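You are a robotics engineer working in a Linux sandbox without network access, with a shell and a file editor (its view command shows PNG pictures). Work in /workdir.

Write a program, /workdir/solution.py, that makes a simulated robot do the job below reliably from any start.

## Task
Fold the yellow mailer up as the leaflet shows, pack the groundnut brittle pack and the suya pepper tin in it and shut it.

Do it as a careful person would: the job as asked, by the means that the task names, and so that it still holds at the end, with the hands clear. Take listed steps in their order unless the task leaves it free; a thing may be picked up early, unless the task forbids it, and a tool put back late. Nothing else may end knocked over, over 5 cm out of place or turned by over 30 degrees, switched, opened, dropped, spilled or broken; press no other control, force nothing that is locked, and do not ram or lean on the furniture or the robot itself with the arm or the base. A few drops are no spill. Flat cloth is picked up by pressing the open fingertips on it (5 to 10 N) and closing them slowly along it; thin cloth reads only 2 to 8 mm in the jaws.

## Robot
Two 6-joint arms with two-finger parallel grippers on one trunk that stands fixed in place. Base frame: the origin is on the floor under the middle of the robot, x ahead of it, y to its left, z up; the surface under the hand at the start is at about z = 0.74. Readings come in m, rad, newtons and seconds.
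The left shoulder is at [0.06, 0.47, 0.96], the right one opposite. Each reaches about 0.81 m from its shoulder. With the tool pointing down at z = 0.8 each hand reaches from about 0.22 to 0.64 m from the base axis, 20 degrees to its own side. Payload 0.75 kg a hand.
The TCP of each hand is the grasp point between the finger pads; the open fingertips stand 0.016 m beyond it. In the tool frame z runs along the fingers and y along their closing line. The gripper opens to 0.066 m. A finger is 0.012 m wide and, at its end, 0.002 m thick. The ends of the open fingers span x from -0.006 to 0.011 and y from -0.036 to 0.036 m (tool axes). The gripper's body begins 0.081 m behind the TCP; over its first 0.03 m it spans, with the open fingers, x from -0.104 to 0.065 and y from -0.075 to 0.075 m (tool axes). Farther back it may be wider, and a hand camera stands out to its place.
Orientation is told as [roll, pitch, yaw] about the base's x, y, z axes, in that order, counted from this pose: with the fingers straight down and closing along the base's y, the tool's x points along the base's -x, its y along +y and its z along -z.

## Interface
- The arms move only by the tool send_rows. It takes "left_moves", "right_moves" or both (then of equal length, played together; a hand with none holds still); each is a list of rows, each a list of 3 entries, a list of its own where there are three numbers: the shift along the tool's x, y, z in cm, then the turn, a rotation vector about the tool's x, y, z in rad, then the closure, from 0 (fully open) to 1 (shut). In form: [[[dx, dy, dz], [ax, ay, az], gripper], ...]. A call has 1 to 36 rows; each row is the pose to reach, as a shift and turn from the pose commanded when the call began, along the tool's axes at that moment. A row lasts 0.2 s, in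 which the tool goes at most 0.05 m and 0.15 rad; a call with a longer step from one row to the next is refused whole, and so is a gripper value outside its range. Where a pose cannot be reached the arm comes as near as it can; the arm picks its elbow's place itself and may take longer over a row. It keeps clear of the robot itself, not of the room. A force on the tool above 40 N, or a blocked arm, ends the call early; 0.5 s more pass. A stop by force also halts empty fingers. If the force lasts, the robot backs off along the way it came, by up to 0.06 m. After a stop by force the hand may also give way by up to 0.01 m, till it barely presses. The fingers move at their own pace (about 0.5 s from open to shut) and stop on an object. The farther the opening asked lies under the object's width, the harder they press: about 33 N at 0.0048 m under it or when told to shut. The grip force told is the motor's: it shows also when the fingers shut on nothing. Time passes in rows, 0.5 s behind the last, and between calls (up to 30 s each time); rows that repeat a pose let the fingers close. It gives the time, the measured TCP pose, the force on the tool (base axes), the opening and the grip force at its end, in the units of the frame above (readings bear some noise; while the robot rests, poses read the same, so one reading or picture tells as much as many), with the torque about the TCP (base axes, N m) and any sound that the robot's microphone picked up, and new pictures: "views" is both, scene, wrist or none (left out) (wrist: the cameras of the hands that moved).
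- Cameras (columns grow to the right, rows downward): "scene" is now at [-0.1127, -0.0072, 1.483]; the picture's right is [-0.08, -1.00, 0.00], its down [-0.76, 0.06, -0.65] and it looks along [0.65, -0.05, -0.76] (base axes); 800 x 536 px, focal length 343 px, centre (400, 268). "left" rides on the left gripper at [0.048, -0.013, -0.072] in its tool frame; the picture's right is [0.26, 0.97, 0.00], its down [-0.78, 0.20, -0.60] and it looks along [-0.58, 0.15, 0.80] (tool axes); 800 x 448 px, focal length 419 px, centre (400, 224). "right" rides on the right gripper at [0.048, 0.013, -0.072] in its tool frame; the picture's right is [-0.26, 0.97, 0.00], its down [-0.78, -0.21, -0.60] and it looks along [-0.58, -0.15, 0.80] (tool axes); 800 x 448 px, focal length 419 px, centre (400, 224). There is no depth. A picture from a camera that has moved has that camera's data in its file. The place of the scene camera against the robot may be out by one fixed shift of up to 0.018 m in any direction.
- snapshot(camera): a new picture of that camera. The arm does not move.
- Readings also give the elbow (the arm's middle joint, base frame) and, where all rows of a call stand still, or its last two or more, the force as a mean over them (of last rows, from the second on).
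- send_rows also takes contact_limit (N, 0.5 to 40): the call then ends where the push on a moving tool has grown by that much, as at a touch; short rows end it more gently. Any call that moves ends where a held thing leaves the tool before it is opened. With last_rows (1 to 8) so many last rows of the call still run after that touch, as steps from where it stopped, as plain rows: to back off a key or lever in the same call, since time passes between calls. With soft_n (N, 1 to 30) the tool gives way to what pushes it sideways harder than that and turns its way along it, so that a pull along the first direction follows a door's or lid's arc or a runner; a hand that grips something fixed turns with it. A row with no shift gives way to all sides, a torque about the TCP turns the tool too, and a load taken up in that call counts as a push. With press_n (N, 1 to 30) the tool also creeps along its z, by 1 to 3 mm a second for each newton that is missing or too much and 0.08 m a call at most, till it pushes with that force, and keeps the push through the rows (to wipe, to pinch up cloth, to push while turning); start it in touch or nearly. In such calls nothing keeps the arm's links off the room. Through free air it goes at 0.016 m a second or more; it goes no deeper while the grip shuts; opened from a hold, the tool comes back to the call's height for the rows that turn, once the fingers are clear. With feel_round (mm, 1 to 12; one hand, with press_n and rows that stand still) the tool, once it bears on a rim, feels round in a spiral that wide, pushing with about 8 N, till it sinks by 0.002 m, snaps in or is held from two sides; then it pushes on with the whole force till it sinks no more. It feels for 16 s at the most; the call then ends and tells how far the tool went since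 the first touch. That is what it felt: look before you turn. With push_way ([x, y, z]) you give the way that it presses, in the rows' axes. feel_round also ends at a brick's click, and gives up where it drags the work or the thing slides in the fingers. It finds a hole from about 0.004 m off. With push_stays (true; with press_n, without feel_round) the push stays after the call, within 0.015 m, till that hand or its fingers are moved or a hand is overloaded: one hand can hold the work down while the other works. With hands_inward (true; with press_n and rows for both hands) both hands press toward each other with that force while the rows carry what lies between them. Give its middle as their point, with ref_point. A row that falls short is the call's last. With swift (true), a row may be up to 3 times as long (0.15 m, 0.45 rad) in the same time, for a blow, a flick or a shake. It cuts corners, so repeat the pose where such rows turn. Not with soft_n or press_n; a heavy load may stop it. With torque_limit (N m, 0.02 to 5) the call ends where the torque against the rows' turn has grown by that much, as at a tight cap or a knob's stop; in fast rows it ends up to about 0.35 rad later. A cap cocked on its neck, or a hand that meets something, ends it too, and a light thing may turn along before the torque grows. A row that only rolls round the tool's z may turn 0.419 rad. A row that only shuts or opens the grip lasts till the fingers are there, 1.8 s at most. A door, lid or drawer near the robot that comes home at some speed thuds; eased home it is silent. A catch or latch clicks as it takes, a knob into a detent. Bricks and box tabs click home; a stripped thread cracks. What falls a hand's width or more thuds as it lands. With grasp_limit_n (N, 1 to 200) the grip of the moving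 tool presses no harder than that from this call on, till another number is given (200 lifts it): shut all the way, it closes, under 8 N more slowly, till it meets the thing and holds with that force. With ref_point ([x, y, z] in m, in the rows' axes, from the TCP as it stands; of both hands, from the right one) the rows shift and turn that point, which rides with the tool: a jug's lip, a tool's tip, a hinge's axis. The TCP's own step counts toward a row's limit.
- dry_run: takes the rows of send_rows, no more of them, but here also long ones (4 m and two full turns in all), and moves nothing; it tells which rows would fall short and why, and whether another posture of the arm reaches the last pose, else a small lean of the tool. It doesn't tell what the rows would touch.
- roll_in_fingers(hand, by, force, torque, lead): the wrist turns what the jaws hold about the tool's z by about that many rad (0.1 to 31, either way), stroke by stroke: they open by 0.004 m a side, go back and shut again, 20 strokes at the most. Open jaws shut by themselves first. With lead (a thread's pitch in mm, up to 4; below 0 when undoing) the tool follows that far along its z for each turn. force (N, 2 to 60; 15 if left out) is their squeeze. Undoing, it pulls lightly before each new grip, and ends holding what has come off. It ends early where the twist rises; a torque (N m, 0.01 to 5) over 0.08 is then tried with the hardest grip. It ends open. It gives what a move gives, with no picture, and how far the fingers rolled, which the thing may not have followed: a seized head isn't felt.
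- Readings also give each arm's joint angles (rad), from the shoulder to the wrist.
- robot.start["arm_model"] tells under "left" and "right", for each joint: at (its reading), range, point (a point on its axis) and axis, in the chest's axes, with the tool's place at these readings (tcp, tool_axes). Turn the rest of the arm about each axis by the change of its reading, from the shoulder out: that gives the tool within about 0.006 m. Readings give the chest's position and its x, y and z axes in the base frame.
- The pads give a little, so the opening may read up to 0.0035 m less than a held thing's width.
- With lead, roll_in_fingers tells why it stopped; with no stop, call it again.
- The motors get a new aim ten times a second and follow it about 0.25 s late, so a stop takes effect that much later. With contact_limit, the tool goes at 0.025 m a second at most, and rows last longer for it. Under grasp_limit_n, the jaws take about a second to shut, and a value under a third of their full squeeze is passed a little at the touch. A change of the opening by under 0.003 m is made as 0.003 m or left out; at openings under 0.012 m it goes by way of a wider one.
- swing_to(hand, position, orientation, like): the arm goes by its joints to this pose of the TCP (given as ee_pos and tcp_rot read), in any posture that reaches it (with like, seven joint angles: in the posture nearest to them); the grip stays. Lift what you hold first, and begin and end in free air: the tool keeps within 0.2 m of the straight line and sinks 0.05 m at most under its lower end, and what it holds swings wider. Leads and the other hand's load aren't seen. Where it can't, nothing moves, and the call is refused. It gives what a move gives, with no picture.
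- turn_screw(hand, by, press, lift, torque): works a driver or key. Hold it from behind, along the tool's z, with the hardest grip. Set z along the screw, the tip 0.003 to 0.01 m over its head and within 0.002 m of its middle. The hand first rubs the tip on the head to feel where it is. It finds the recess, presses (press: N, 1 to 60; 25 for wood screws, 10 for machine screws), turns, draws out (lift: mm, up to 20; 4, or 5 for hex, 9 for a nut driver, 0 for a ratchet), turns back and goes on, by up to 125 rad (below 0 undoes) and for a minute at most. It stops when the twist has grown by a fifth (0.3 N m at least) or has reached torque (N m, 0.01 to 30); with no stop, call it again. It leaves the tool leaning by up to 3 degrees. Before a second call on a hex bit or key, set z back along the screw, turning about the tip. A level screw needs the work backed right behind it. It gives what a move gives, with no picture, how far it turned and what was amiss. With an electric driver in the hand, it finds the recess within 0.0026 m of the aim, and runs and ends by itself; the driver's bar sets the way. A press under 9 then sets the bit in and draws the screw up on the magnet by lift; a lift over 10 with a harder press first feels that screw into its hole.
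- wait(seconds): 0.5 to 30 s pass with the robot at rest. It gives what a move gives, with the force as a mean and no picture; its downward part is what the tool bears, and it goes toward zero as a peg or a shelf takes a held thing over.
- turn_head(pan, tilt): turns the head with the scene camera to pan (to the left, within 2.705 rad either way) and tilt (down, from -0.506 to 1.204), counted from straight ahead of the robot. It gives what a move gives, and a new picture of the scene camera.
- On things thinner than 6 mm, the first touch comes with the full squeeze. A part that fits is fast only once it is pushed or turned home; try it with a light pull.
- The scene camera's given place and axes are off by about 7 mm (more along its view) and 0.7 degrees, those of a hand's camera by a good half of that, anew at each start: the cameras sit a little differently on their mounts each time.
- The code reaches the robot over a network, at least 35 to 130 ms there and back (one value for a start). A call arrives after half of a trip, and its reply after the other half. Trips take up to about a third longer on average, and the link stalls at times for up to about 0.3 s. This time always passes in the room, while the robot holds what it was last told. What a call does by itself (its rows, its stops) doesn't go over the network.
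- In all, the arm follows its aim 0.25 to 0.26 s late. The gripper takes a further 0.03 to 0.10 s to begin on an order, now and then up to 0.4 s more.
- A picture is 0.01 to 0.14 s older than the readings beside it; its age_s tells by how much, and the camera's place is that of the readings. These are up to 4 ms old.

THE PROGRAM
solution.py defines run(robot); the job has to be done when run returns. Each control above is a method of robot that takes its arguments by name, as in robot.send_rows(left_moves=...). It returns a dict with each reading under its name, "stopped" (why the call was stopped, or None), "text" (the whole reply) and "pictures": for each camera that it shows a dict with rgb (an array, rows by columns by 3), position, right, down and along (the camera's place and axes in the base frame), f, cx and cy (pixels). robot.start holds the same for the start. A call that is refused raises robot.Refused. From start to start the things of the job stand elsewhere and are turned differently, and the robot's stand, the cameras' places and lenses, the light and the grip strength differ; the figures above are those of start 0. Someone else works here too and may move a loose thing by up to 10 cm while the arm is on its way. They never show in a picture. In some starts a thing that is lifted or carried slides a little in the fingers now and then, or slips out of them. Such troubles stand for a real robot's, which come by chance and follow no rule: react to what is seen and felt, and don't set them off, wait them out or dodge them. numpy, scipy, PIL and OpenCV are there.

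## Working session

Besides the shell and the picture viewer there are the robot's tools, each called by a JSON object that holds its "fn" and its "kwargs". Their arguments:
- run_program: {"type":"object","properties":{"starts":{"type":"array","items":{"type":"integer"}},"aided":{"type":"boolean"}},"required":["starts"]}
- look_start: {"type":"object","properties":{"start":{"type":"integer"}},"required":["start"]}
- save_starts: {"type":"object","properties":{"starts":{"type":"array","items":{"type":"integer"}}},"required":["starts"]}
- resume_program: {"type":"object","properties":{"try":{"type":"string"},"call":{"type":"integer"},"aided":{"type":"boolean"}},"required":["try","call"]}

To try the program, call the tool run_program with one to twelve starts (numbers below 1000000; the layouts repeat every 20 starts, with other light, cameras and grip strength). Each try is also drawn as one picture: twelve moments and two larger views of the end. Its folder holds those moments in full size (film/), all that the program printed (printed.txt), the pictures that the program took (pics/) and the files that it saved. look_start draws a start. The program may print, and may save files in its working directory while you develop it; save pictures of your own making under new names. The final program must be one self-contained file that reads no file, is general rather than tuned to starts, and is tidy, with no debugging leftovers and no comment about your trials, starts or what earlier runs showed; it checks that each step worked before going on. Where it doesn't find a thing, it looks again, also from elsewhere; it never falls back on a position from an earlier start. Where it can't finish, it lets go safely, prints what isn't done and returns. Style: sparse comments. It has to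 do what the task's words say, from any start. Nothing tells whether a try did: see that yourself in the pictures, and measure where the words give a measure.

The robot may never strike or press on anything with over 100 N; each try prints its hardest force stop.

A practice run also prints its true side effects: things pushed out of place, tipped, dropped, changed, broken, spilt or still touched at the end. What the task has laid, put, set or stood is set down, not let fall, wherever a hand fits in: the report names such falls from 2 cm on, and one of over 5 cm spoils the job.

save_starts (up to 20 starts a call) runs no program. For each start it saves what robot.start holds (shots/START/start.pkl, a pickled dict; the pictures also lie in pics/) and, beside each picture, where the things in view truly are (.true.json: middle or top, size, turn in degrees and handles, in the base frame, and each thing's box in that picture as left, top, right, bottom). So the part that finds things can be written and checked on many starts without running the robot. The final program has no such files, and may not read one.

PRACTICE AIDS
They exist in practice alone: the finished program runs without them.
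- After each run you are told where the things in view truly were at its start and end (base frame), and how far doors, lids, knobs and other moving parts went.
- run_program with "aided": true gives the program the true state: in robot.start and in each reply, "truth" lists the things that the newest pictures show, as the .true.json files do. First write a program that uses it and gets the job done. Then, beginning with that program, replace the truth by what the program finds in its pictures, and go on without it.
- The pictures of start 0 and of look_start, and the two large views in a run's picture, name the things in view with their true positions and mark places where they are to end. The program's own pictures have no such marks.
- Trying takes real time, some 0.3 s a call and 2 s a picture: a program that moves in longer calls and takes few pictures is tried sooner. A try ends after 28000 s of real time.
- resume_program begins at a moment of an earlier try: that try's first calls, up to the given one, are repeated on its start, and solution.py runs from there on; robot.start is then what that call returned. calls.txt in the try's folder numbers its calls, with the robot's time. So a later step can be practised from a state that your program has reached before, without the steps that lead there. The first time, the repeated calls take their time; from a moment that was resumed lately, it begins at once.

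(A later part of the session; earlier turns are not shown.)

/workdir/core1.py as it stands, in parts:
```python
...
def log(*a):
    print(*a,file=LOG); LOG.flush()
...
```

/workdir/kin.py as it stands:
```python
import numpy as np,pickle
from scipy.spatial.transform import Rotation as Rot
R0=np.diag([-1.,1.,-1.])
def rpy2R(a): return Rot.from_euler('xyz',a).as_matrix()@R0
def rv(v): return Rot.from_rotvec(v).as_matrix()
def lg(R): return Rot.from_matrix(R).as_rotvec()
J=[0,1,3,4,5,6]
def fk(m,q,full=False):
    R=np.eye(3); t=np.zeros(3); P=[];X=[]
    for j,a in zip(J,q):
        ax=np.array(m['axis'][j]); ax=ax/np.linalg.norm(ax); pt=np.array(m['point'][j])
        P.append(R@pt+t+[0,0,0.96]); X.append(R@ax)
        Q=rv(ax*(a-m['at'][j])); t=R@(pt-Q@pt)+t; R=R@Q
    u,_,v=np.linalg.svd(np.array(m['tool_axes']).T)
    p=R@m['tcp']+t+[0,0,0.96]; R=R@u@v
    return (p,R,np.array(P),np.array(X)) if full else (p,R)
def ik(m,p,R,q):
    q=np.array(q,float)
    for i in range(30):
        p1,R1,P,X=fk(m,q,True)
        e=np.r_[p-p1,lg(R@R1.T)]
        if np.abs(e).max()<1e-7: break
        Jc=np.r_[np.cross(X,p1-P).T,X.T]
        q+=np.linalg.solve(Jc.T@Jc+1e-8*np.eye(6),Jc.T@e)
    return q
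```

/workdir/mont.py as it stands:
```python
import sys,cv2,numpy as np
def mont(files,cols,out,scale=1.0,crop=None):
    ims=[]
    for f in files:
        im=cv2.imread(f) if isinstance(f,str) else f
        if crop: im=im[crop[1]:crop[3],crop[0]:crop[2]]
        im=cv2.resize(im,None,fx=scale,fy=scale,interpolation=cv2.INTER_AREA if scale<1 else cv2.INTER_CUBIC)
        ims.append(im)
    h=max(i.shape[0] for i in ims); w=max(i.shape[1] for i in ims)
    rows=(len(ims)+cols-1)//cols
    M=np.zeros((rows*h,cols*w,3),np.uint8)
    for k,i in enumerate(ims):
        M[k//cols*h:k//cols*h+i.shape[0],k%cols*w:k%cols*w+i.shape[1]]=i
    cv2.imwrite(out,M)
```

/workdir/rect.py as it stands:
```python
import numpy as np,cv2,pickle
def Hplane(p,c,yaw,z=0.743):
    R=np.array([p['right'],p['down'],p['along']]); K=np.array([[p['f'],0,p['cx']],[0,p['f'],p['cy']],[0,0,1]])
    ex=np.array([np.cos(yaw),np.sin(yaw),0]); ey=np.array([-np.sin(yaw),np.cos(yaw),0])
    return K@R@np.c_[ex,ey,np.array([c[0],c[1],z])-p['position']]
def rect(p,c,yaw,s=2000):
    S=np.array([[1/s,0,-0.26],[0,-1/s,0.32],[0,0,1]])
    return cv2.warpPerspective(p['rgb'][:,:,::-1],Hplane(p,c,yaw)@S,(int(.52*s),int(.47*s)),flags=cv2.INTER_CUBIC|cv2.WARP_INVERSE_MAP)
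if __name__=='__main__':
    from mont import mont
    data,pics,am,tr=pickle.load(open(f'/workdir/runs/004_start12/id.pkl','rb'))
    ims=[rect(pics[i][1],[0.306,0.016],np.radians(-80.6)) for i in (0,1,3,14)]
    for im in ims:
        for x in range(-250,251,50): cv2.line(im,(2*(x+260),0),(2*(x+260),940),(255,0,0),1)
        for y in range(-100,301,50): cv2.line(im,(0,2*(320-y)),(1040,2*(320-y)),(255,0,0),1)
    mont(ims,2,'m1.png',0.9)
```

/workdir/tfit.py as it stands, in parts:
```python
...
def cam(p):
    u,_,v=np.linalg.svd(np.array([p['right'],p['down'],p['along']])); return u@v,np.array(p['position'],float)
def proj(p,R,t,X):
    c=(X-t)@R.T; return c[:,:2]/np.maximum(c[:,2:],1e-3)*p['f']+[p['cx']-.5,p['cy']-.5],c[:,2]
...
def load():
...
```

```bash
cd /workdir; cat > cal2.py <<'E'
from kin import *
np.set_printoptions(precision=2,suppress=True,linewidth=200)
K=pickle.load(open('K.pkl','rb')); G=sorted({(e['s'],e['h']) for e in K})
for e in K:
    p,R,P,X=fk(e['am'],e['q'],True)
    e['Jq']=np.r_[np.cross(X,e['tc']-P).T,X.T]; e['Jm']=np.kron(np.eye(2),R)
    e['d']=np.r_[e['t']-e['tc'],lg(e['R'].T@e['Rc'])]
    e['d'][:3]+=0.5*np.cross(e['d'][3:],np.cross(e['d'][3:],p-e['tc']))
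def run(name,shared,own,show=False):
    ns=len(shared(K[0]).T); no=len(own(K[0]).T)+15; n=ns+no*len(G); Am=[]
    for e in K:
        a=np.zeros((6,n)); a[:,:ns]=shared(e); i=ns+no*G.index((e['s'],e['h']))
        a[:,i:i+no]=np.c_[e['Jq'],e['Jm'],np.eye(6)[:,:3],own(e)]; Am.append(a)
    pri=1/np.r_[[.1]*ns,np.tile([.02]*5+[.05]+[.004]*3+[.007]*3+[.0005]*3+[.03]*(no-15),len(G))]**2
    w=np.ones(len(K))
    for it in range(6):
        WA=np.vstack([e['W']@a*k for e,a,k in zip(K,Am,w)]); Wd=np.concatenate([e['W']@e['d']*k for e,k in zip(K,w)])
        x=np.linalg.solve(WA.T@WA+np.diag(pri),WA.T@Wd); r=np.array([e['d']-a@x for e,a in zip(K,Am)])
        c=np.array([np.linalg.norm(e['W']@d) for e,d in zip(K,r)]); w=1/np.sqrt(1+(c/5)**2)
    rr=np.array([np.r_[(d[:3]+np.cross(d[3:],e['p']-e['tc']))*1000,d[3:]*57.3] for e,d in zip(K,r)])
    print(name,np.median(c).round(2),np.median(np.abs(rr),0)*1.48,rr.std(0)); print('   ',x[:ns]*1000)
    if show:
        for i,g in enumerate(G): a=x[ns+no*i:][:no]; print(g,sum((e['s'],e['h'])==g for e in K),a[:6]*57.3,a[6:9]*1000,a[9:12]*57.3,a[12:]*1000)
Z=lambda e:np.zeros((6,0))
gr=lambda e:(e['Jq']*e['g'])[:,1:]
sg=lambda e:(e['Jq']*np.tanh(e['g']/0.01))[:,3:]
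dr=lambda e:e['Jq']*e['dir']
run('none',Z,Z)
run('grav',gr,Z)
run('sign',sg,Z)
run('dir',dr,Z)
run('all',lambda e:np.c_[gr(e),sg(e),dr(e)],Z,True)
run('own sin',lambda e:np.c_[gr(e),sg(e),dr(e)],lambda e:np.c_[e['Jq']*np.sin(e['q']),e['Jq']*np.cos(e['q'])])
run('own g',lambda e:np.c_[gr(e),sg(e),dr(e)],lambda e:np.c_[gr(e),sg(e)])
E
time python3 cal2.py
```

```text
none 4.65 [0.49 0.94 0.84 0.15 0.15 0.08] [0.75 1.   0.78 0.19 0.2  0.1 ]
    []
grav 4.45 [0.51 0.88 0.83 0.15 0.14 0.07] [0.75 0.97 0.76 0.2  0.19 0.1 ]
    [ -0.62 -17.84  -2.99  23.72 -14.61]
sign 4.59 [0.51 0.96 0.82 0.15 0.15 0.08] [0.76 1.   0.78 0.19 0.2  0.1 ]
    [ 0.    0.47 -0.11]
dir 4.65 [0.52 0.9  0.85 0.14 0.14 0.07] [0.75 0.99 0.79 0.19 0.2  0.1 ]
    [-0.24 -0.1   0.02 -0.03 -0.09 -0.14]
all 4.58 [0.51 0.86 0.82 0.15 0.15 0.06] [0.75 0.96 0.76 0.2  0.2  0.1 ]
    [ -0.57 -18.81 -32.25  33.29  -7.73   0.77  -0.21   0.01  -0.22  -0.01   0.17  -0.05  -0.15  -0.12]
(12, 'left') 9 [ 0.65 -0.44  0.16 -0.44 -2.86  2.33] [ 2.73 -3.17  3.24] [ 0.49 -0.22 -0.03] [-3.58  0.96 -0.13]
(12, 'right') 8 [-0.82 -0.36 -0.22  3.07 -0.16 -1.38] [-2.88  2.32  3.37] [-0.13 -0.21 -0.06] [ 0.99 -0.96 -0.08]
(15, 'left') 19 [ 0.13  0.23 -0.25 -0.38 -0.24 -1.38] [-0.19 -1.35 -2.74] [0.01 0.1  0.04] [-0.36 -1.33  1.26]
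(15, 'right') 19 [ 0.13  0.17 -0.33 -0.34  0.77 -1.75] [ 0.54  1.22 -3.61] [ 0.16 -0.16 -0.05] [2.83 1.52 0.44]
(16, 'left') 18 [-0.39  0.31 -0.44  0.38  0.33  2.72] [ 5.47 -0.65  1.21] [-0.    0.02 -0.06] [-0.05 -0.02  0.47]
(16, 'right') 19 [-0.51 -0.17  0.17  1.43 -0.48 -0.69] [-3.67  1.12  9.26] [ 0.13  0.09 -0.01] [ 0.56 -0.04  0.29]
(17, 'left') 7 [ 0.34  0.13 -0.36 -1.    0.47 -2.01] [-9.54 -1.62  2.66] [-0.38  0.44  0.07] [ 1.85 -2.09  1.42]
(17, 'right') 11 [-0.35 -0.03 -0.09  1.39 -0.37  1.05] [-4.57 -3.39  2.92] [0.28 0.34 0.03] [ 0.31 -0.71  0.61]
own sin 3.58 [0.46 0.64 0.57 0.13 0.13 0.08] [0.67 0.73 0.66 0.19 0.18 0.1 ]
    [-8.39 -1.18 18.39 71.64 -2.46 -1.18 -0.84  0.2   0.16 -0.    0.23 -0.21 -0.13 -0.18]
own g 4.45 [0.5  0.83 0.63 0.15 0.13 0.07] [0.73 0.92 0.71 0.2  0.19 0.1 ]
    [ -4.6  -14.79  -6.17  49.73   4.6   -0.1   -0.73   0.23  -0.24   0.02   0.12  -0.24  -0.21  -0.11]
real	0m0.487s
user	0m0.744s
sys	0m0.044s
```

```bash
cd /workdir
cat > fing.py <<'E'
from kin import *
import cv2
from scipy.ndimage import map_coordinates
from scipy.optimize import least_squares
from tfit import cam,proj
np.set_printoptions(precision=2,suppress=True,linewidth=200)
L=[]
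for i in range(20):
    d=pickle.load(open(f'shots/{i}/start.pkl','rb'))
    for h in ('left','right'):
        p=d['pictures'][h]; Rc,tc=cam(p); R=rpy2R(d[h+'_tcp_rot'])
        L.append(dict(p=p,h=h,R=Rc@R,t=R.T@(tc-d[h+'_ee_pos']),w=d[h+'_gripper_width'],s=i))
for h in ('left','right'):
    k=[e for e in L if e['h']==h]; print(h,np.mean([e['t'] for e in k],0)*1000,np.std([e['t'] for e in k],0)*1000,np.mean([e['R'] for e in k],0).round(4).tolist(),[e['p']['f'] for e in k][:6])
# model (mm): x,y(outward from inner face),z of the ends of 3 lines
M=np.array([[[-3.5,0,16],[-19,0,-34]],[[-3.5,0,16],[8,0,16]],[[8,2.5,16],[19,14,-24]]],float)
def pts(M,w):
    X=[];T=[];I=[]
    for sy in (1,-1):
        for k,(a,b) in enumerate(M):
            for f in np.linspace(.08,.9,12) if k!=1 else np.linspace(.2,.8,10):
                X.append((a+f*(b-a))*[1,sy,1]/1000+[0,sy*w/2,0]); T.append((b-a)*[1,sy,1]/np.linalg.norm(b-a)); I.append((sy,k,f))
    return np.array(X),np.array(T),np.array(I)
def fitcam(e,M,ws,st=None):
    p=e['p']; V=np.log(cv2.GaussianBlur(p['rgb'][...,0].astype(np.float32),(0,0),.8)+25)
    X,T,I=pts(M,e['w']); R,t=st or (e['R'],e['t'])
    for w in ws:
        u=proj(p,R,t,X)[0]; tt=proj(p,R,t,X+T*1e-3)[0]-u; n=np.c_[tt[:,1],-tt[:,0]]; n/=np.linalg.norm(n,axis=1)[:,None]
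        ce=proj(p,R,t,np.c_[0*I[:,0]+.002,I[:,0]*(e['w']/2+.002),0*I[:,0]-.005])[0]; n*=np.sign(((u-ce)*n).sum(1))[:,None]
        s=np.arange(-w-1,w+1.1,.5); S=u[:,None]+n[:,None]*s[None,:,None]
        pr=map_coordinates(V if w>4 else np.exp(V)/60,[S[...,1],S[...,0]],order=1,mode='nearest'); g=pr[:,4:]-pr[:,:-4]; s2=s[2:-2]
        k=np.clip(np.argmax(g*(1-.3*np.abs(s2)/w),1),1,len(s2)-2); ii=np.arange(len(u))
        a,b,c=g[ii,k-1],g[ii,k],g[ii,k+1]; off=s2[k]+.5*np.clip(.5*(a-c)/np.minimum(a-2*b+c,-1e-6),-1,1)
        ok=(b>.2)&(u[:,1]<440)&(u[:,0]>5)&(u[:,0]<795); tg=u+n*off[:,None]
        for it in range(3):
            u0=proj(p,R,t,X)[0]; r=((tg-u0)*n).sum(1)
            Jc=np.array([((proj(p,R@rv(-d[3:]),t+d[:3],X)[0]-u0)*n).sum(1)/1e-5 for d in np.eye(6)*1e-5]).T
            wt=ok/(1+(r/max(1,w/3))**2)**2; pri=np.r_[[1/.004]*3,[1/.007]*3]**2*max(w*w/8,1)
            dx=np.linalg.solve(Jc.T@(Jc*wt[:,None])+np.diag(pri),Jc.T@(wt*r)-pri*np.r_[t-e['t'],lg(R.T@e['R'])]); t=t+dx[:3]; R=R@rv(-dx[3:])
    return dict(R=R,t=t,tg=tg,n=n,ok=ok,r=((tg-proj(p,R,t,X)[0])*n).sum(1),J=Jc,u=proj(p,R,t,X)[0])
free=[(0,0,0),(0,1,0),(1,0,2),(1,1,2),(2,0,0),(2,0,1),(2,1,0),(2,1,1),(0,0,1),(0,1,1),(1,0,1),(1,1,1)]
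for it in range(6):
    H=np.diag([1e-1]*8+[3]*4); g=np.zeros(len(free)); q=[]
    for e in L:
        f=fitcam(e,M,(45,30,20,12,8,5,4,4)); e['f']=f; wt=f['ok']/(1+(f['r']/2)**2)**2; q.append(wt.mean())
        if wt.mean()<np.array([.3,.4,.5,.6,.6,.6])[it]: continue
        Jm=[]
        for k in free:
            M2=M.copy(); M2[k]+=.01; Jm.append(((proj(e['p'],f['R'],f['t'],pts(M2,e['w'])[0])[0]-f['u'])*f['n']).sum(1)/.01)
        Jm=np.array(Jm).T; Jc=f['J']; pri=np.r_[[1/.004]*3,[1/.007]*3]**2
        Ci=np.linalg.inv(Jc.T@(Jc*wt[:,None])+np.diag(pri)); B=Jm.T@(Jc*wt[:,None])
        H+=Jm.T@(Jm*wt[:,None])-B@Ci@B.T; g+=Jm.T@(wt*f['r'])-B@Ci@(Jc.T@(wt*f['r'])-pri*np.r_[f['t']-e['t'],lg(f['R'].T@e['R'])])
    dx=np.linalg.solve(H,g)
    for k,v in zip(free,dx): M[k]+=v
    print(it,np.median(q),M.round(2).tolist())
print(np.array(q))
E=np.array([np.r_[(e['f']['t']-e['t'])*1000,lg(e['f']['R'].T@e['R'])*57.3] for e in L]); print(E.mean(0),E.std(0))
for e,d in zip(L,E):
    if e['s'] in(12,15,16,17): print(e['s'],e['h'],d)
from mont import mont
ims=[]
for e in L[:6]:
    im=e['p']['rgb'][:,:,::-1].copy()
    for u in e['f']['u']: cv2.circle(im,(int(u[0]),int(u[1])),3,(255,255,0),-1)
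    ims.append(im)
mont(ims,3,'m1.png',.5)
E
python3 fing.py
```

```text
left [ 48.3  -12.72 -72.27] [0.53 0.26 0.46] [[0.2566, 0.9665, 0.0001], [-0.7753, 0.2059, -0.5971], [-0.5771, 0.1531, 0.8022]] [418.8, 418.8, 418.8, 418.8, 418.8, 418.8]
right [ 48.33  12.9  -71.98] [0.29 0.24 0.17] [[-0.2555, 0.9668, -0.0002], [-0.7756, -0.2051, -0.5969], [-0.5771, -0.1524, 0.8023]] [418.8, 418.8, 418.8, 418.8, 418.8, 418.8]
0 0.5368479257528848 [[[-3.97, 0.52, 16.0], [-19.07, 0.13, -34.0]], [[-3.5, -0.64, 13.55], [8.0, -0.38, 14.14]], [[8.51, 1.31, 16.0], [17.23, 17.2, -24.0]]]
1 0.619038274380215 [[[-4.8, 1.15, 16.0], [-18.75, 0.0, -34.0]], [[-3.5, -0.92, 12.34], [8.0, -0.97, 12.64]], [[8.48, 1.1, 16.0], [16.74, 18.06, -24.0]]]
2 0.6127703332165335 [[[-4.36, 1.11, 16.0], [-19.07, 0.02, -34.0]], [[-3.5, -1.02, 11.93], [8.0, -1.26, 12.11]], [[8.43, 0.65, 16.0], [16.64, 17.77, -24.0]]]
3 0.620802476674891 [[[-2.82, 0.84, 16.0], [-19.46, 0.25, -34.0]], [[-3.5, -1.04, 11.61], [8.0, -1.34, 11.73]], [[8.88, -0.2, 16.0], [17.06, 16.98, -24.0]]]
4 0.6112554214655848 [[[-0.94, 0.4, 16.0], [-20.21, 0.55, -34.0]], [[-3.5, -1.04, 11.54], [8.0, -1.44, 11.63]], [[9.22, -0.43, 16.0], [17.48, 16.47, -24.0]]]
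5 0.6029075635140395 [[[0.89, -0.23, 16.0], [-21.63, 0.9, -34.0]], [[-3.5, -1.01, 11.68], [8.0, -1.52, 11.86]], [[9.07, -0.87, 16.0], [17.36, 15.98, -24.0]]]
[0.61 0.59 0.62 0.61 0.62 0.59 0.64 0.62 0.67 0.52 0.6  0.6  0.61 0.61 0.61 0.6  0.54 0.46 0.6  0.6  0.59 0.62 0.61 0.6  0.6  0.62 0.61 0.56 0.63 0.53 0.65 0.65 0.62 0.6  0.14 0.59 0.59 0.6  0.54
 0.6 ]
[ 0.24 -0.24 -0.07  0.01  0.02 -0.  ] [3.24 2.22 3.71 0.12 0.16 0.19]
12 left [ 2.94 -3.02  0.81  0.11  0.02  0.05]
12 right [-2.78  1.96  0.93 -0.03 -0.09 -0.06]
15 left [ 0.3  -0.75 -2.99  0.05  0.15 -0.07]
15 right [ 1.09  0.8  -4.02  0.17 -0.1  -0.14]
16 left [ 5.15  0.22 -0.42  0.02  0.16 -0.01]
16 right [-3.31 -0.51  8.92 -0.11  0.01  0.13]
17 left [-4.07  0.65  4.19 -0.   -0.03  0.05]
17 right [-3.61 -5.18  1.9   0.14  0.21 -0.11]
```

View /workdir/m1.png

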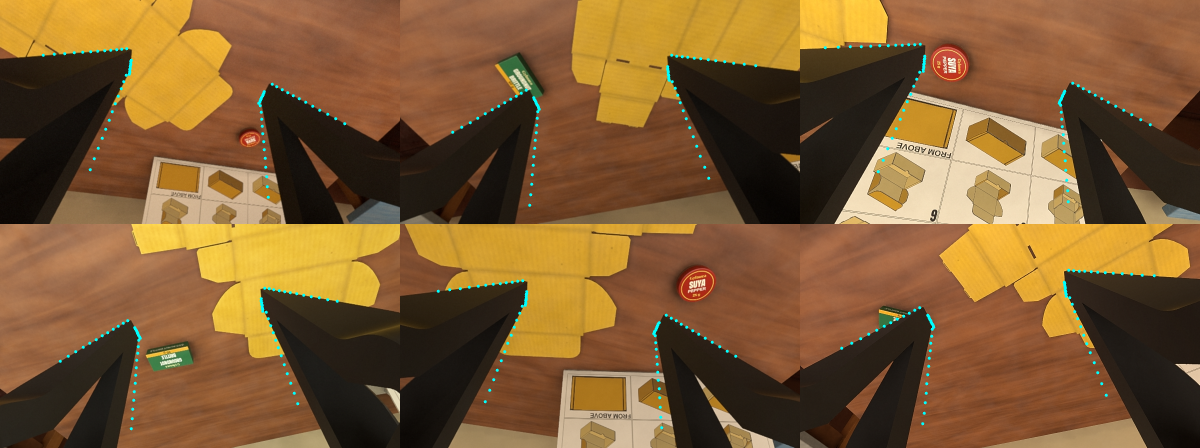

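```bash
cd /workdir; python3 - <<'E'
s=open('fing.py').read()
s=s.replace("M=np.array([[[-3.5,0,16],[-19,0,-34]],[[-3.5,0,16],[8,0,16]],[[8,2.5,16],[19,14,-24]]],float)","M=np.array([[[-3.5,0.3,16],[-17,6,-34]],[[-3.5,0.3,16],[8,0.3,16]],[[8.5,1.5,16],[17,17,-24]]],float)")
s=s.replace("free=[(0,0,0),(0,1,0),(1,0,2),(1,1,2),","free=[(0,0,0),(0,1,0),").replace("[1e-1]*8+[3]*4","[1e-1]*10")
s=s.replace("print(np.array(q))","print(np.sort(q)[:8])")
open('fing.py','w').write(s)
E
python3 fing.py | tail -14
```

```text
2 0.9853822176057252 [[[-1.56, 0.04, 16.0], [-18.99, 4.74, -34.0]], [[-3.5, 0.01, 16.0], [8.0, 0.08, 16.0]], [[8.23, 2.26, 16.0], [16.54, 19.0, -24.0]]]
3 0.984985772423907 [[[-1.56, 0.03, 16.0], [-18.98, 4.73, -34.0]], [[-3.5, 0.01, 16.0], [8.0, 0.08, 16.0]], [[8.24, 2.23, 16.0], [16.56, 18.94, -24.0]]]
4 0.9846801049704864 [[[-1.56, 0.03, 16.0], [-18.98, 4.73, -34.0]], [[-3.5, 0.01, 16.0], [8.0, 0.08, 16.0]], [[8.24, 2.25, 16.0], [16.56, 18.96, -24.0]]]
5 0.985254324464769 [[[-1.56, 0.03, 16.0], [-18.98, 4.73, -34.0]], [[-3.5, 0.01, 16.0], [8.0, 0.08, 16.0]], [[8.24, 2.25, 16.0], [16.56, 18.94, -24.0]]]
[0.28 0.79 0.94 0.94 0.95 0.95 0.97 0.97]
[-0.13 -0.25  0.46 -0.01  0.    0.  ] [3.47 2.14 4.17 0.18 0.18 0.22]
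12 left [ 2.68 -3.41  1.59  0.28 -0.04  0.06]
12 right [-3.25  2.22  1.78 -0.22 -0.13 -0.11]
15 left [-0.19 -1.38 -2.29  0.06  0.16 -0.13]
15 right [ 0.66  1.27 -3.34  0.12 -0.11 -0.12]
16 left [ 4.85 -0.29  0.32  0.04  0.17 -0.05]
16 right [-3.91  0.31 10.17  0.   -0.01  0.26]
17 left [-5.17 -0.13  3.26 -0.08 -0.12  0.03]
17 right [-4.23 -4.62  2.85  0.23  0.23 -0.05]
```

View /workdir/m1.png

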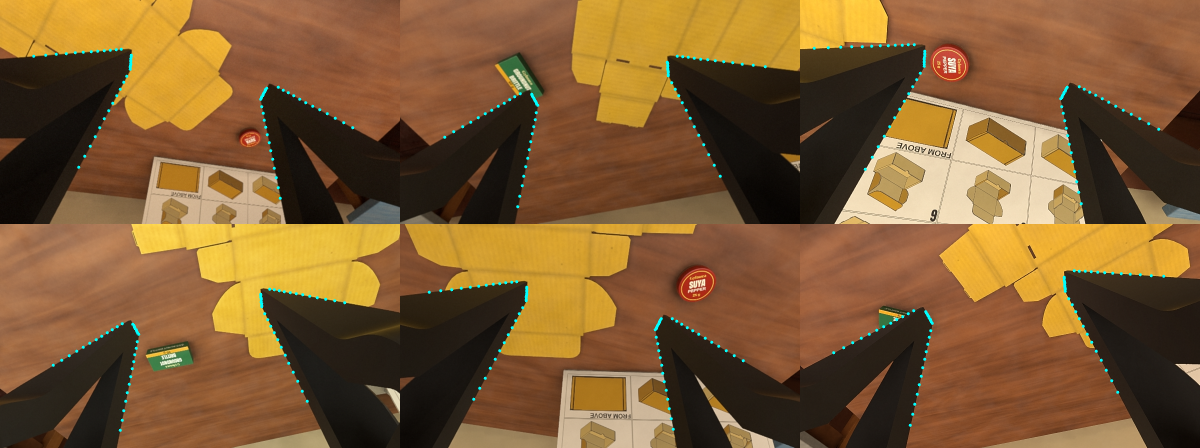

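```bash
cd /workdir && ls && cat core1.py
```

```text
K.pkl
cal1.py
cal2.py
core0.py
core1.py
exp.py
fing.py
fit1.py
fit2.py
fit3.py
fit4.py
kin.py
lib0.py
m1.png
m2.png
mont.py
pics
rect.py
runs
sh.py
shots
solution.py
start0
tfit.py
tmpl.pkl
tref.py
import numpy as np, cv2, json, pickle
from scipy.spatial.transform import Rotation as Rot
R0=np.diag([-1.,1.,-1.])
def rpy2R(a): return Rot.from_euler('xyz',a).as_matrix()@R0
def R2rpy(R): return Rot.from_matrix(R@R0).as_euler('xyz')
def rv(v): return Rot.from_rotvec(v).as_matrix()
def lg(R): return Rot.from_matrix(R).as_rotvec()
def A(*a): return np.array(a,float)
def Rz(a): return rv([0,0,a])
def Ry(a): return rv([0,a,0])
def Rx(a): return rv([a,0,0])
D=np.pi/180
LOG=open('log.txt','w')
def log(*a):
    print(*a,file=LOG); LOG.flush()
SH={'front wall':'F','back wall':'B','lid':'lid','tuck flap':'tuck','left front ear':'lfe','right front ear':'rfe','left back ear':'lbe','right back ear':'rbe','left outer wall':'lo','left wall top':'lt','left inner wall':'li','right outer wall':'ro','right wall top':'rt','right inner wall':'ri','left lid wing':'lw','right lid wing':'rw'}
def tstr(r):
    T={t['name']:t for t in r.get('truth',[])}
    s=''
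    if 'yellow mailer' in T:
        m=T['yellow mailer']; s+='M(%d %d %d)y%d t%d '%(*[v*1000 for v in m['centre']],m['yaw'],m['tilt'])
    for k,v in SH.items():
        if 'yellow mailer '+k in T:
            a=T['yellow mailer '+k]['now']
            if abs(a)>0.6: s+='%s=%d '%(v,a)
        else: s+=''
    return s
ARM={'left': {'at': [1.10165, 0.62204, 0.0, 0.61924, 0.00314, 1.91847, 1.09676], 'range': [[-3.05433, 3.05433], [-1.81514, 1.22173], [0.0, 0.0], [0.03491, 3.10669], [-3.05433, 3.05433], [-1.8326, 2.19911], [-3.05433, 3.05433]], 'point': [[0.06, 0.47, -0.0481], [0.06, 0.47, 0.0], [0.06, 0.47, 0.0], [0.1609, 0.2709, 0.2091], [0.2464, 0.1021, 0.2738], [0.2892, 0.0177, 0.3062], [0.2881, 0.0193, 0.2015]], 'axis': [[0.0, 0.0, -1.0], [0.892, 0.4521, 0.0], [0.0, 0.0, 0.0], [0.892, 0.4521, 0.0], [-0.4277, 0.844, -0.3236], [0.8924, 0.4512, -0.0029], [0.0107, -0.0148, 0.9998]], 'slides': [False, False, False, False, False, False, False], 'tcp': [0.2871, 0.0207, 0.1065], 'tool_axes': [[-0.9999, 0.0052, 0.01], [0.0053, 0.9999, 0.0148], [-0.0099, 0.0148, -0.9998]]}, 'right': {'at': [0.69132, 0.05533, 0.0, 1.60274, -0.00017, 1.49784, 0.68993], 'range': [[-3.05433, 3.05433], [-1.81514, 1.22173], [0.0, 0.0], [0.03491, 3.10669], [-3.05433, 3.05433], [-1.8326, 2.19911], [-3.05433, 3.05433]], 'point': [[0.06, -0.47, -0.048], [0.06, -0.47, 0.0], [0.06, -0.47, 0.0], [0.1186, -0.4215, 0.2963], [0.2721, -0.2945, 0.2789], [0.3488, -0.231, 0.2701], [0.3477, -0.2319, 0.1654]], 'axis': [[0.0, 0.0, 1.0], [-0.6375, 0.7704, 0.0], [0.0, 0.0, 0.0], [-0.6375, 0.7704, 0.0], [0.7675, 0.6351, -0.087], [-0.6376, 0.7704, -0.0001], [-0.0108, -0.0091, -0.9999]], 'slides': [False, False, False, False, False, False, False], 'tcp': [0.3467, -0.2328, 0.0704], 'tool_axes': [[-1.0, -0.0005, 0.01], [-0.0006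, 1.0, -0.0091], [-0.01, -0.0091, -0.9999]]}}

JI=[0,1,3,4,5,6]
PLAY=A(.0027,.011,.007,.003,.004,.003)
TIP=A(0.0025,0,0.016)
def ori(z,y):
    z=A(*z); z/=np.linalg.norm(z); y=A(*y); y=y-z*(y@z); y/=np.linalg.norm(y)
    return np.c_[np.cross(y,z),y,z]
class Arm:
    def __init__(s,m):
        s.at=A(*m['at'])[JI]; s.pt=np.array(m['point'])[JI]+[0,0,0.96]; s.ax=np.array(m['axis'])[JI]; s.ax/=np.linalg.norm(s.ax,axis=1)[:,None]
        u,_,v=np.linalg.svd(np.array(m['tool_axes']).T); s.R=u@v; s.p=A(*m['tcp'])+[0,0,0.96]; s.rng=np.array(m['range'])[JI]
    def fk(s,q):
        R=np.eye(3); t=np.zeros(3); P=[];X=[]
        Qs=Rot.from_rotvec(s.ax*(q-s.at)[:,None]).as_matrix()
        for Q,ax,pt in zip(Qs,s.ax,s.pt):
            P.append(R@pt+t); X.append(R@ax); t=R@(pt-Q@pt)+t; R=R@Q
        return R@s.p+t,R@s.R,np.array(P),np.array(X)
    def ik(s,p,R,q):
        q=np.array(q,float)
        for i in range(40):
            p1,R1,P,X=s.fk(q); e=np.r_[p-p1,lg(R@R1.T)*0.2]
            if np.abs(e).max()<2e-5: break
            Jc=np.r_[np.cross(X,p1-P).T,X.T*0.2]
            d=np.linalg.solve(Jc.T@Jc+1e-6*np.eye(6),Jc.T@e); q+=d*min(1,0.4/np.abs(d).max())
        return q
    def sag(s,q):
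        p,R,P,X=s.fk(q); lv=lambda j,c:np.cross(X[j],c-P[j])[2]
        return A(0,-.041*lv(1,P[4]),-.033*lv(2,P[4]),-.035*lv(3,p),-.025*lv(4,p),0)
class Bot:
    def __init__(s,robot):
        s.robot=robot; s.r=robot.start; s.n=0
        s.arm={h:Arm(ARM[h]) for h in ('left','right')}
        s.cmd={h:s.meas(h) for h in s.arm}
        s.g={h:0. for h in s.arm}; s.q={h:s.qm(h) for h in s.arm}; s.dir={h:np.zeros(6) for h in s.arm}
        s.tp={h:TIP for h in s.arm}; s.des={h:s.tip(h) for h in s.arm}
        s.c=np.zeros(3); s.B=np.eye(3)
    def qm(s,h): return A(*s.r[h+'_joint angles'])[JI]
    def meas(s,h): return A(*s.r[h+'_ee_pos']),rpy2R(s.r[h+'_tcp_rot'])
    def tip(s,h):
        p,R=s.meas(h); return p+R@s.tp[h],R
    def force(s,h): return A(*s.r.get(h+'_mean force',s.r[h+'_wrist_force']))
    def note(s,tag,hs):
        s.n+=1
        t='%d %s '%(s.n,tag)
        for h in hs:
            p,R=s.tip(h); f=lambda v:' '.join('%.0f'%x for x in v)
            t+='|%s p(%s) e(%s) F(%s) w%.0f '%(h[0].upper(),f(s.B.T@(p-s.c)*1000),f(s.B.T@(p-s.des[h][0])*1000),f(s.B.T@s.force(h)),s.r[h+'_gripper_width']*1000)
        if s.r.get('stopped'): t+=' STOP '
        ex=[l for l in s.r['text'].split('\n') if not l.startswith(('left_','right_','clock','chest','head','left joints','right joints','stops so'))]
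        log(t,' '.join(ex)[:200],'#',tstr(s.r))
    def swing(s,h,p,R,like=None):
        kw={} if like is None else {'like':like}
        t=p-R@s.tp[h]
        s.r=s.robot.swing_to(hand=h,position=[float(v) for v in t],orientation=R2rpy(R).tolist(),**kw)
        s.cmd[h]=(t,R); s.des[h]=(p,R); s.q[h]=s.qm(h); s.dir[h]*=0; s.note('swing',[h])
    def snap(s,c):
        r=s.robot.snapshot(camera=c); s.n+=1; log(s.n,'snap',c,tstr(r)); return r
    def go(s,tag='',left=None,right=None,step=0.02,turn=0.11,hold=0,**kw):
        W={h:w for h,w in (('left',left),('right',right)) if w}
        n=max(len(w) for w in W.values())
        cur={h:(s.des[h][0],s.des[h][1],s.g[h]) for h in W}
        rows={h:[] for h in W}
        for i in range(n):
            tg={}
            for h,w in W.items():
                t=w[min(i,len(w)-1)]
                tg[h]=tuple(c if v is None else v for c,v in zip(cur[h],t))
            k=max(1,max(int(np.ceil(max(np.linalg.norm(tg[h][0]-cur[h][0])/step,np.linalg.norm(lg(tg[h][1]@cur[h][1].T))/turn)-1e-6)) for h in W))
            for h in W:
                d=lg(tg[h][1]@cur[h][1].T); a=s.arm[h]
                for j in range(1,k+1):
                    f=j/k; p=cur[h][0]+f*(tg[h][0]-cur[h][0]); R=rv(d*f)@cur[h][1]
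                    q=a.ik(p-R@s.tp[h],R,s.q[h]); s.dir[h]=np.clip(s.dir[h]+(q-s.q[h])/(0.25*PLAY),-1,1); s.q[h]=q
                    pc,Rc=a.fk(q+PLAY*s.dir[h]-a.sag(q))[:2]
                    rows[h].append((pc,Rc,cur[h][2]+f*(tg[h][2]-cur[h][2]),p,R))
                cur[h]=tg[h]
        for h in W: rows[h]+=[rows[h][-1]]*hold
        N=len(next(iter(rows.values())))
        for a in range(0,N,36):
            args={}
            for h in W:
                p0,R=s.cmd[h]
                args[h+'_moves']=[[(R.T@(w[0]-p0)*100).tolist(),lg(R.T@w[1]).tolist(),float(np.clip(w[2],0,1))] for w in rows[h][a:a+36]]
            k2=dict(kw)
            if a+36<N: k2.pop('views',None)
            s.r=s.robot.send_rows(**args,**k2)
            for h in W:
                w=rows[h][a:a+36][-1]; s.cmd[h]=w[:2]; s.g[h]=w[2]; s.des[h]=w[3:]
            s.note(tag,list(W))
            if s.r.get('stopped'):
                for h in W: s.cmd[h]=s.meas(h); s.des[h]=s.tip(h); s.q[h]=s.qm(h)
                break
        return s.r
    def point(s,h,t):
        p,R=s.des[h]; s.des[h]=(p+R@(t-s.tp[h]),R); s.tp[h]=t
    def resync(s):
        c,B=boxpose(s.r); s.c=c; s.B=B
    def P(s,x,y,z): return s.c+s.B@A(x,y,z)/1000
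    def O(s,z,y): return s.B@ori(z,y)
def boxpose(r):
    T={t['name']:t for t in r['truth']}
    m=T['yellow mailer']; return A(m['centre'][0],m['centre'][1],0.74),Rz(m['yaw']*D)
```

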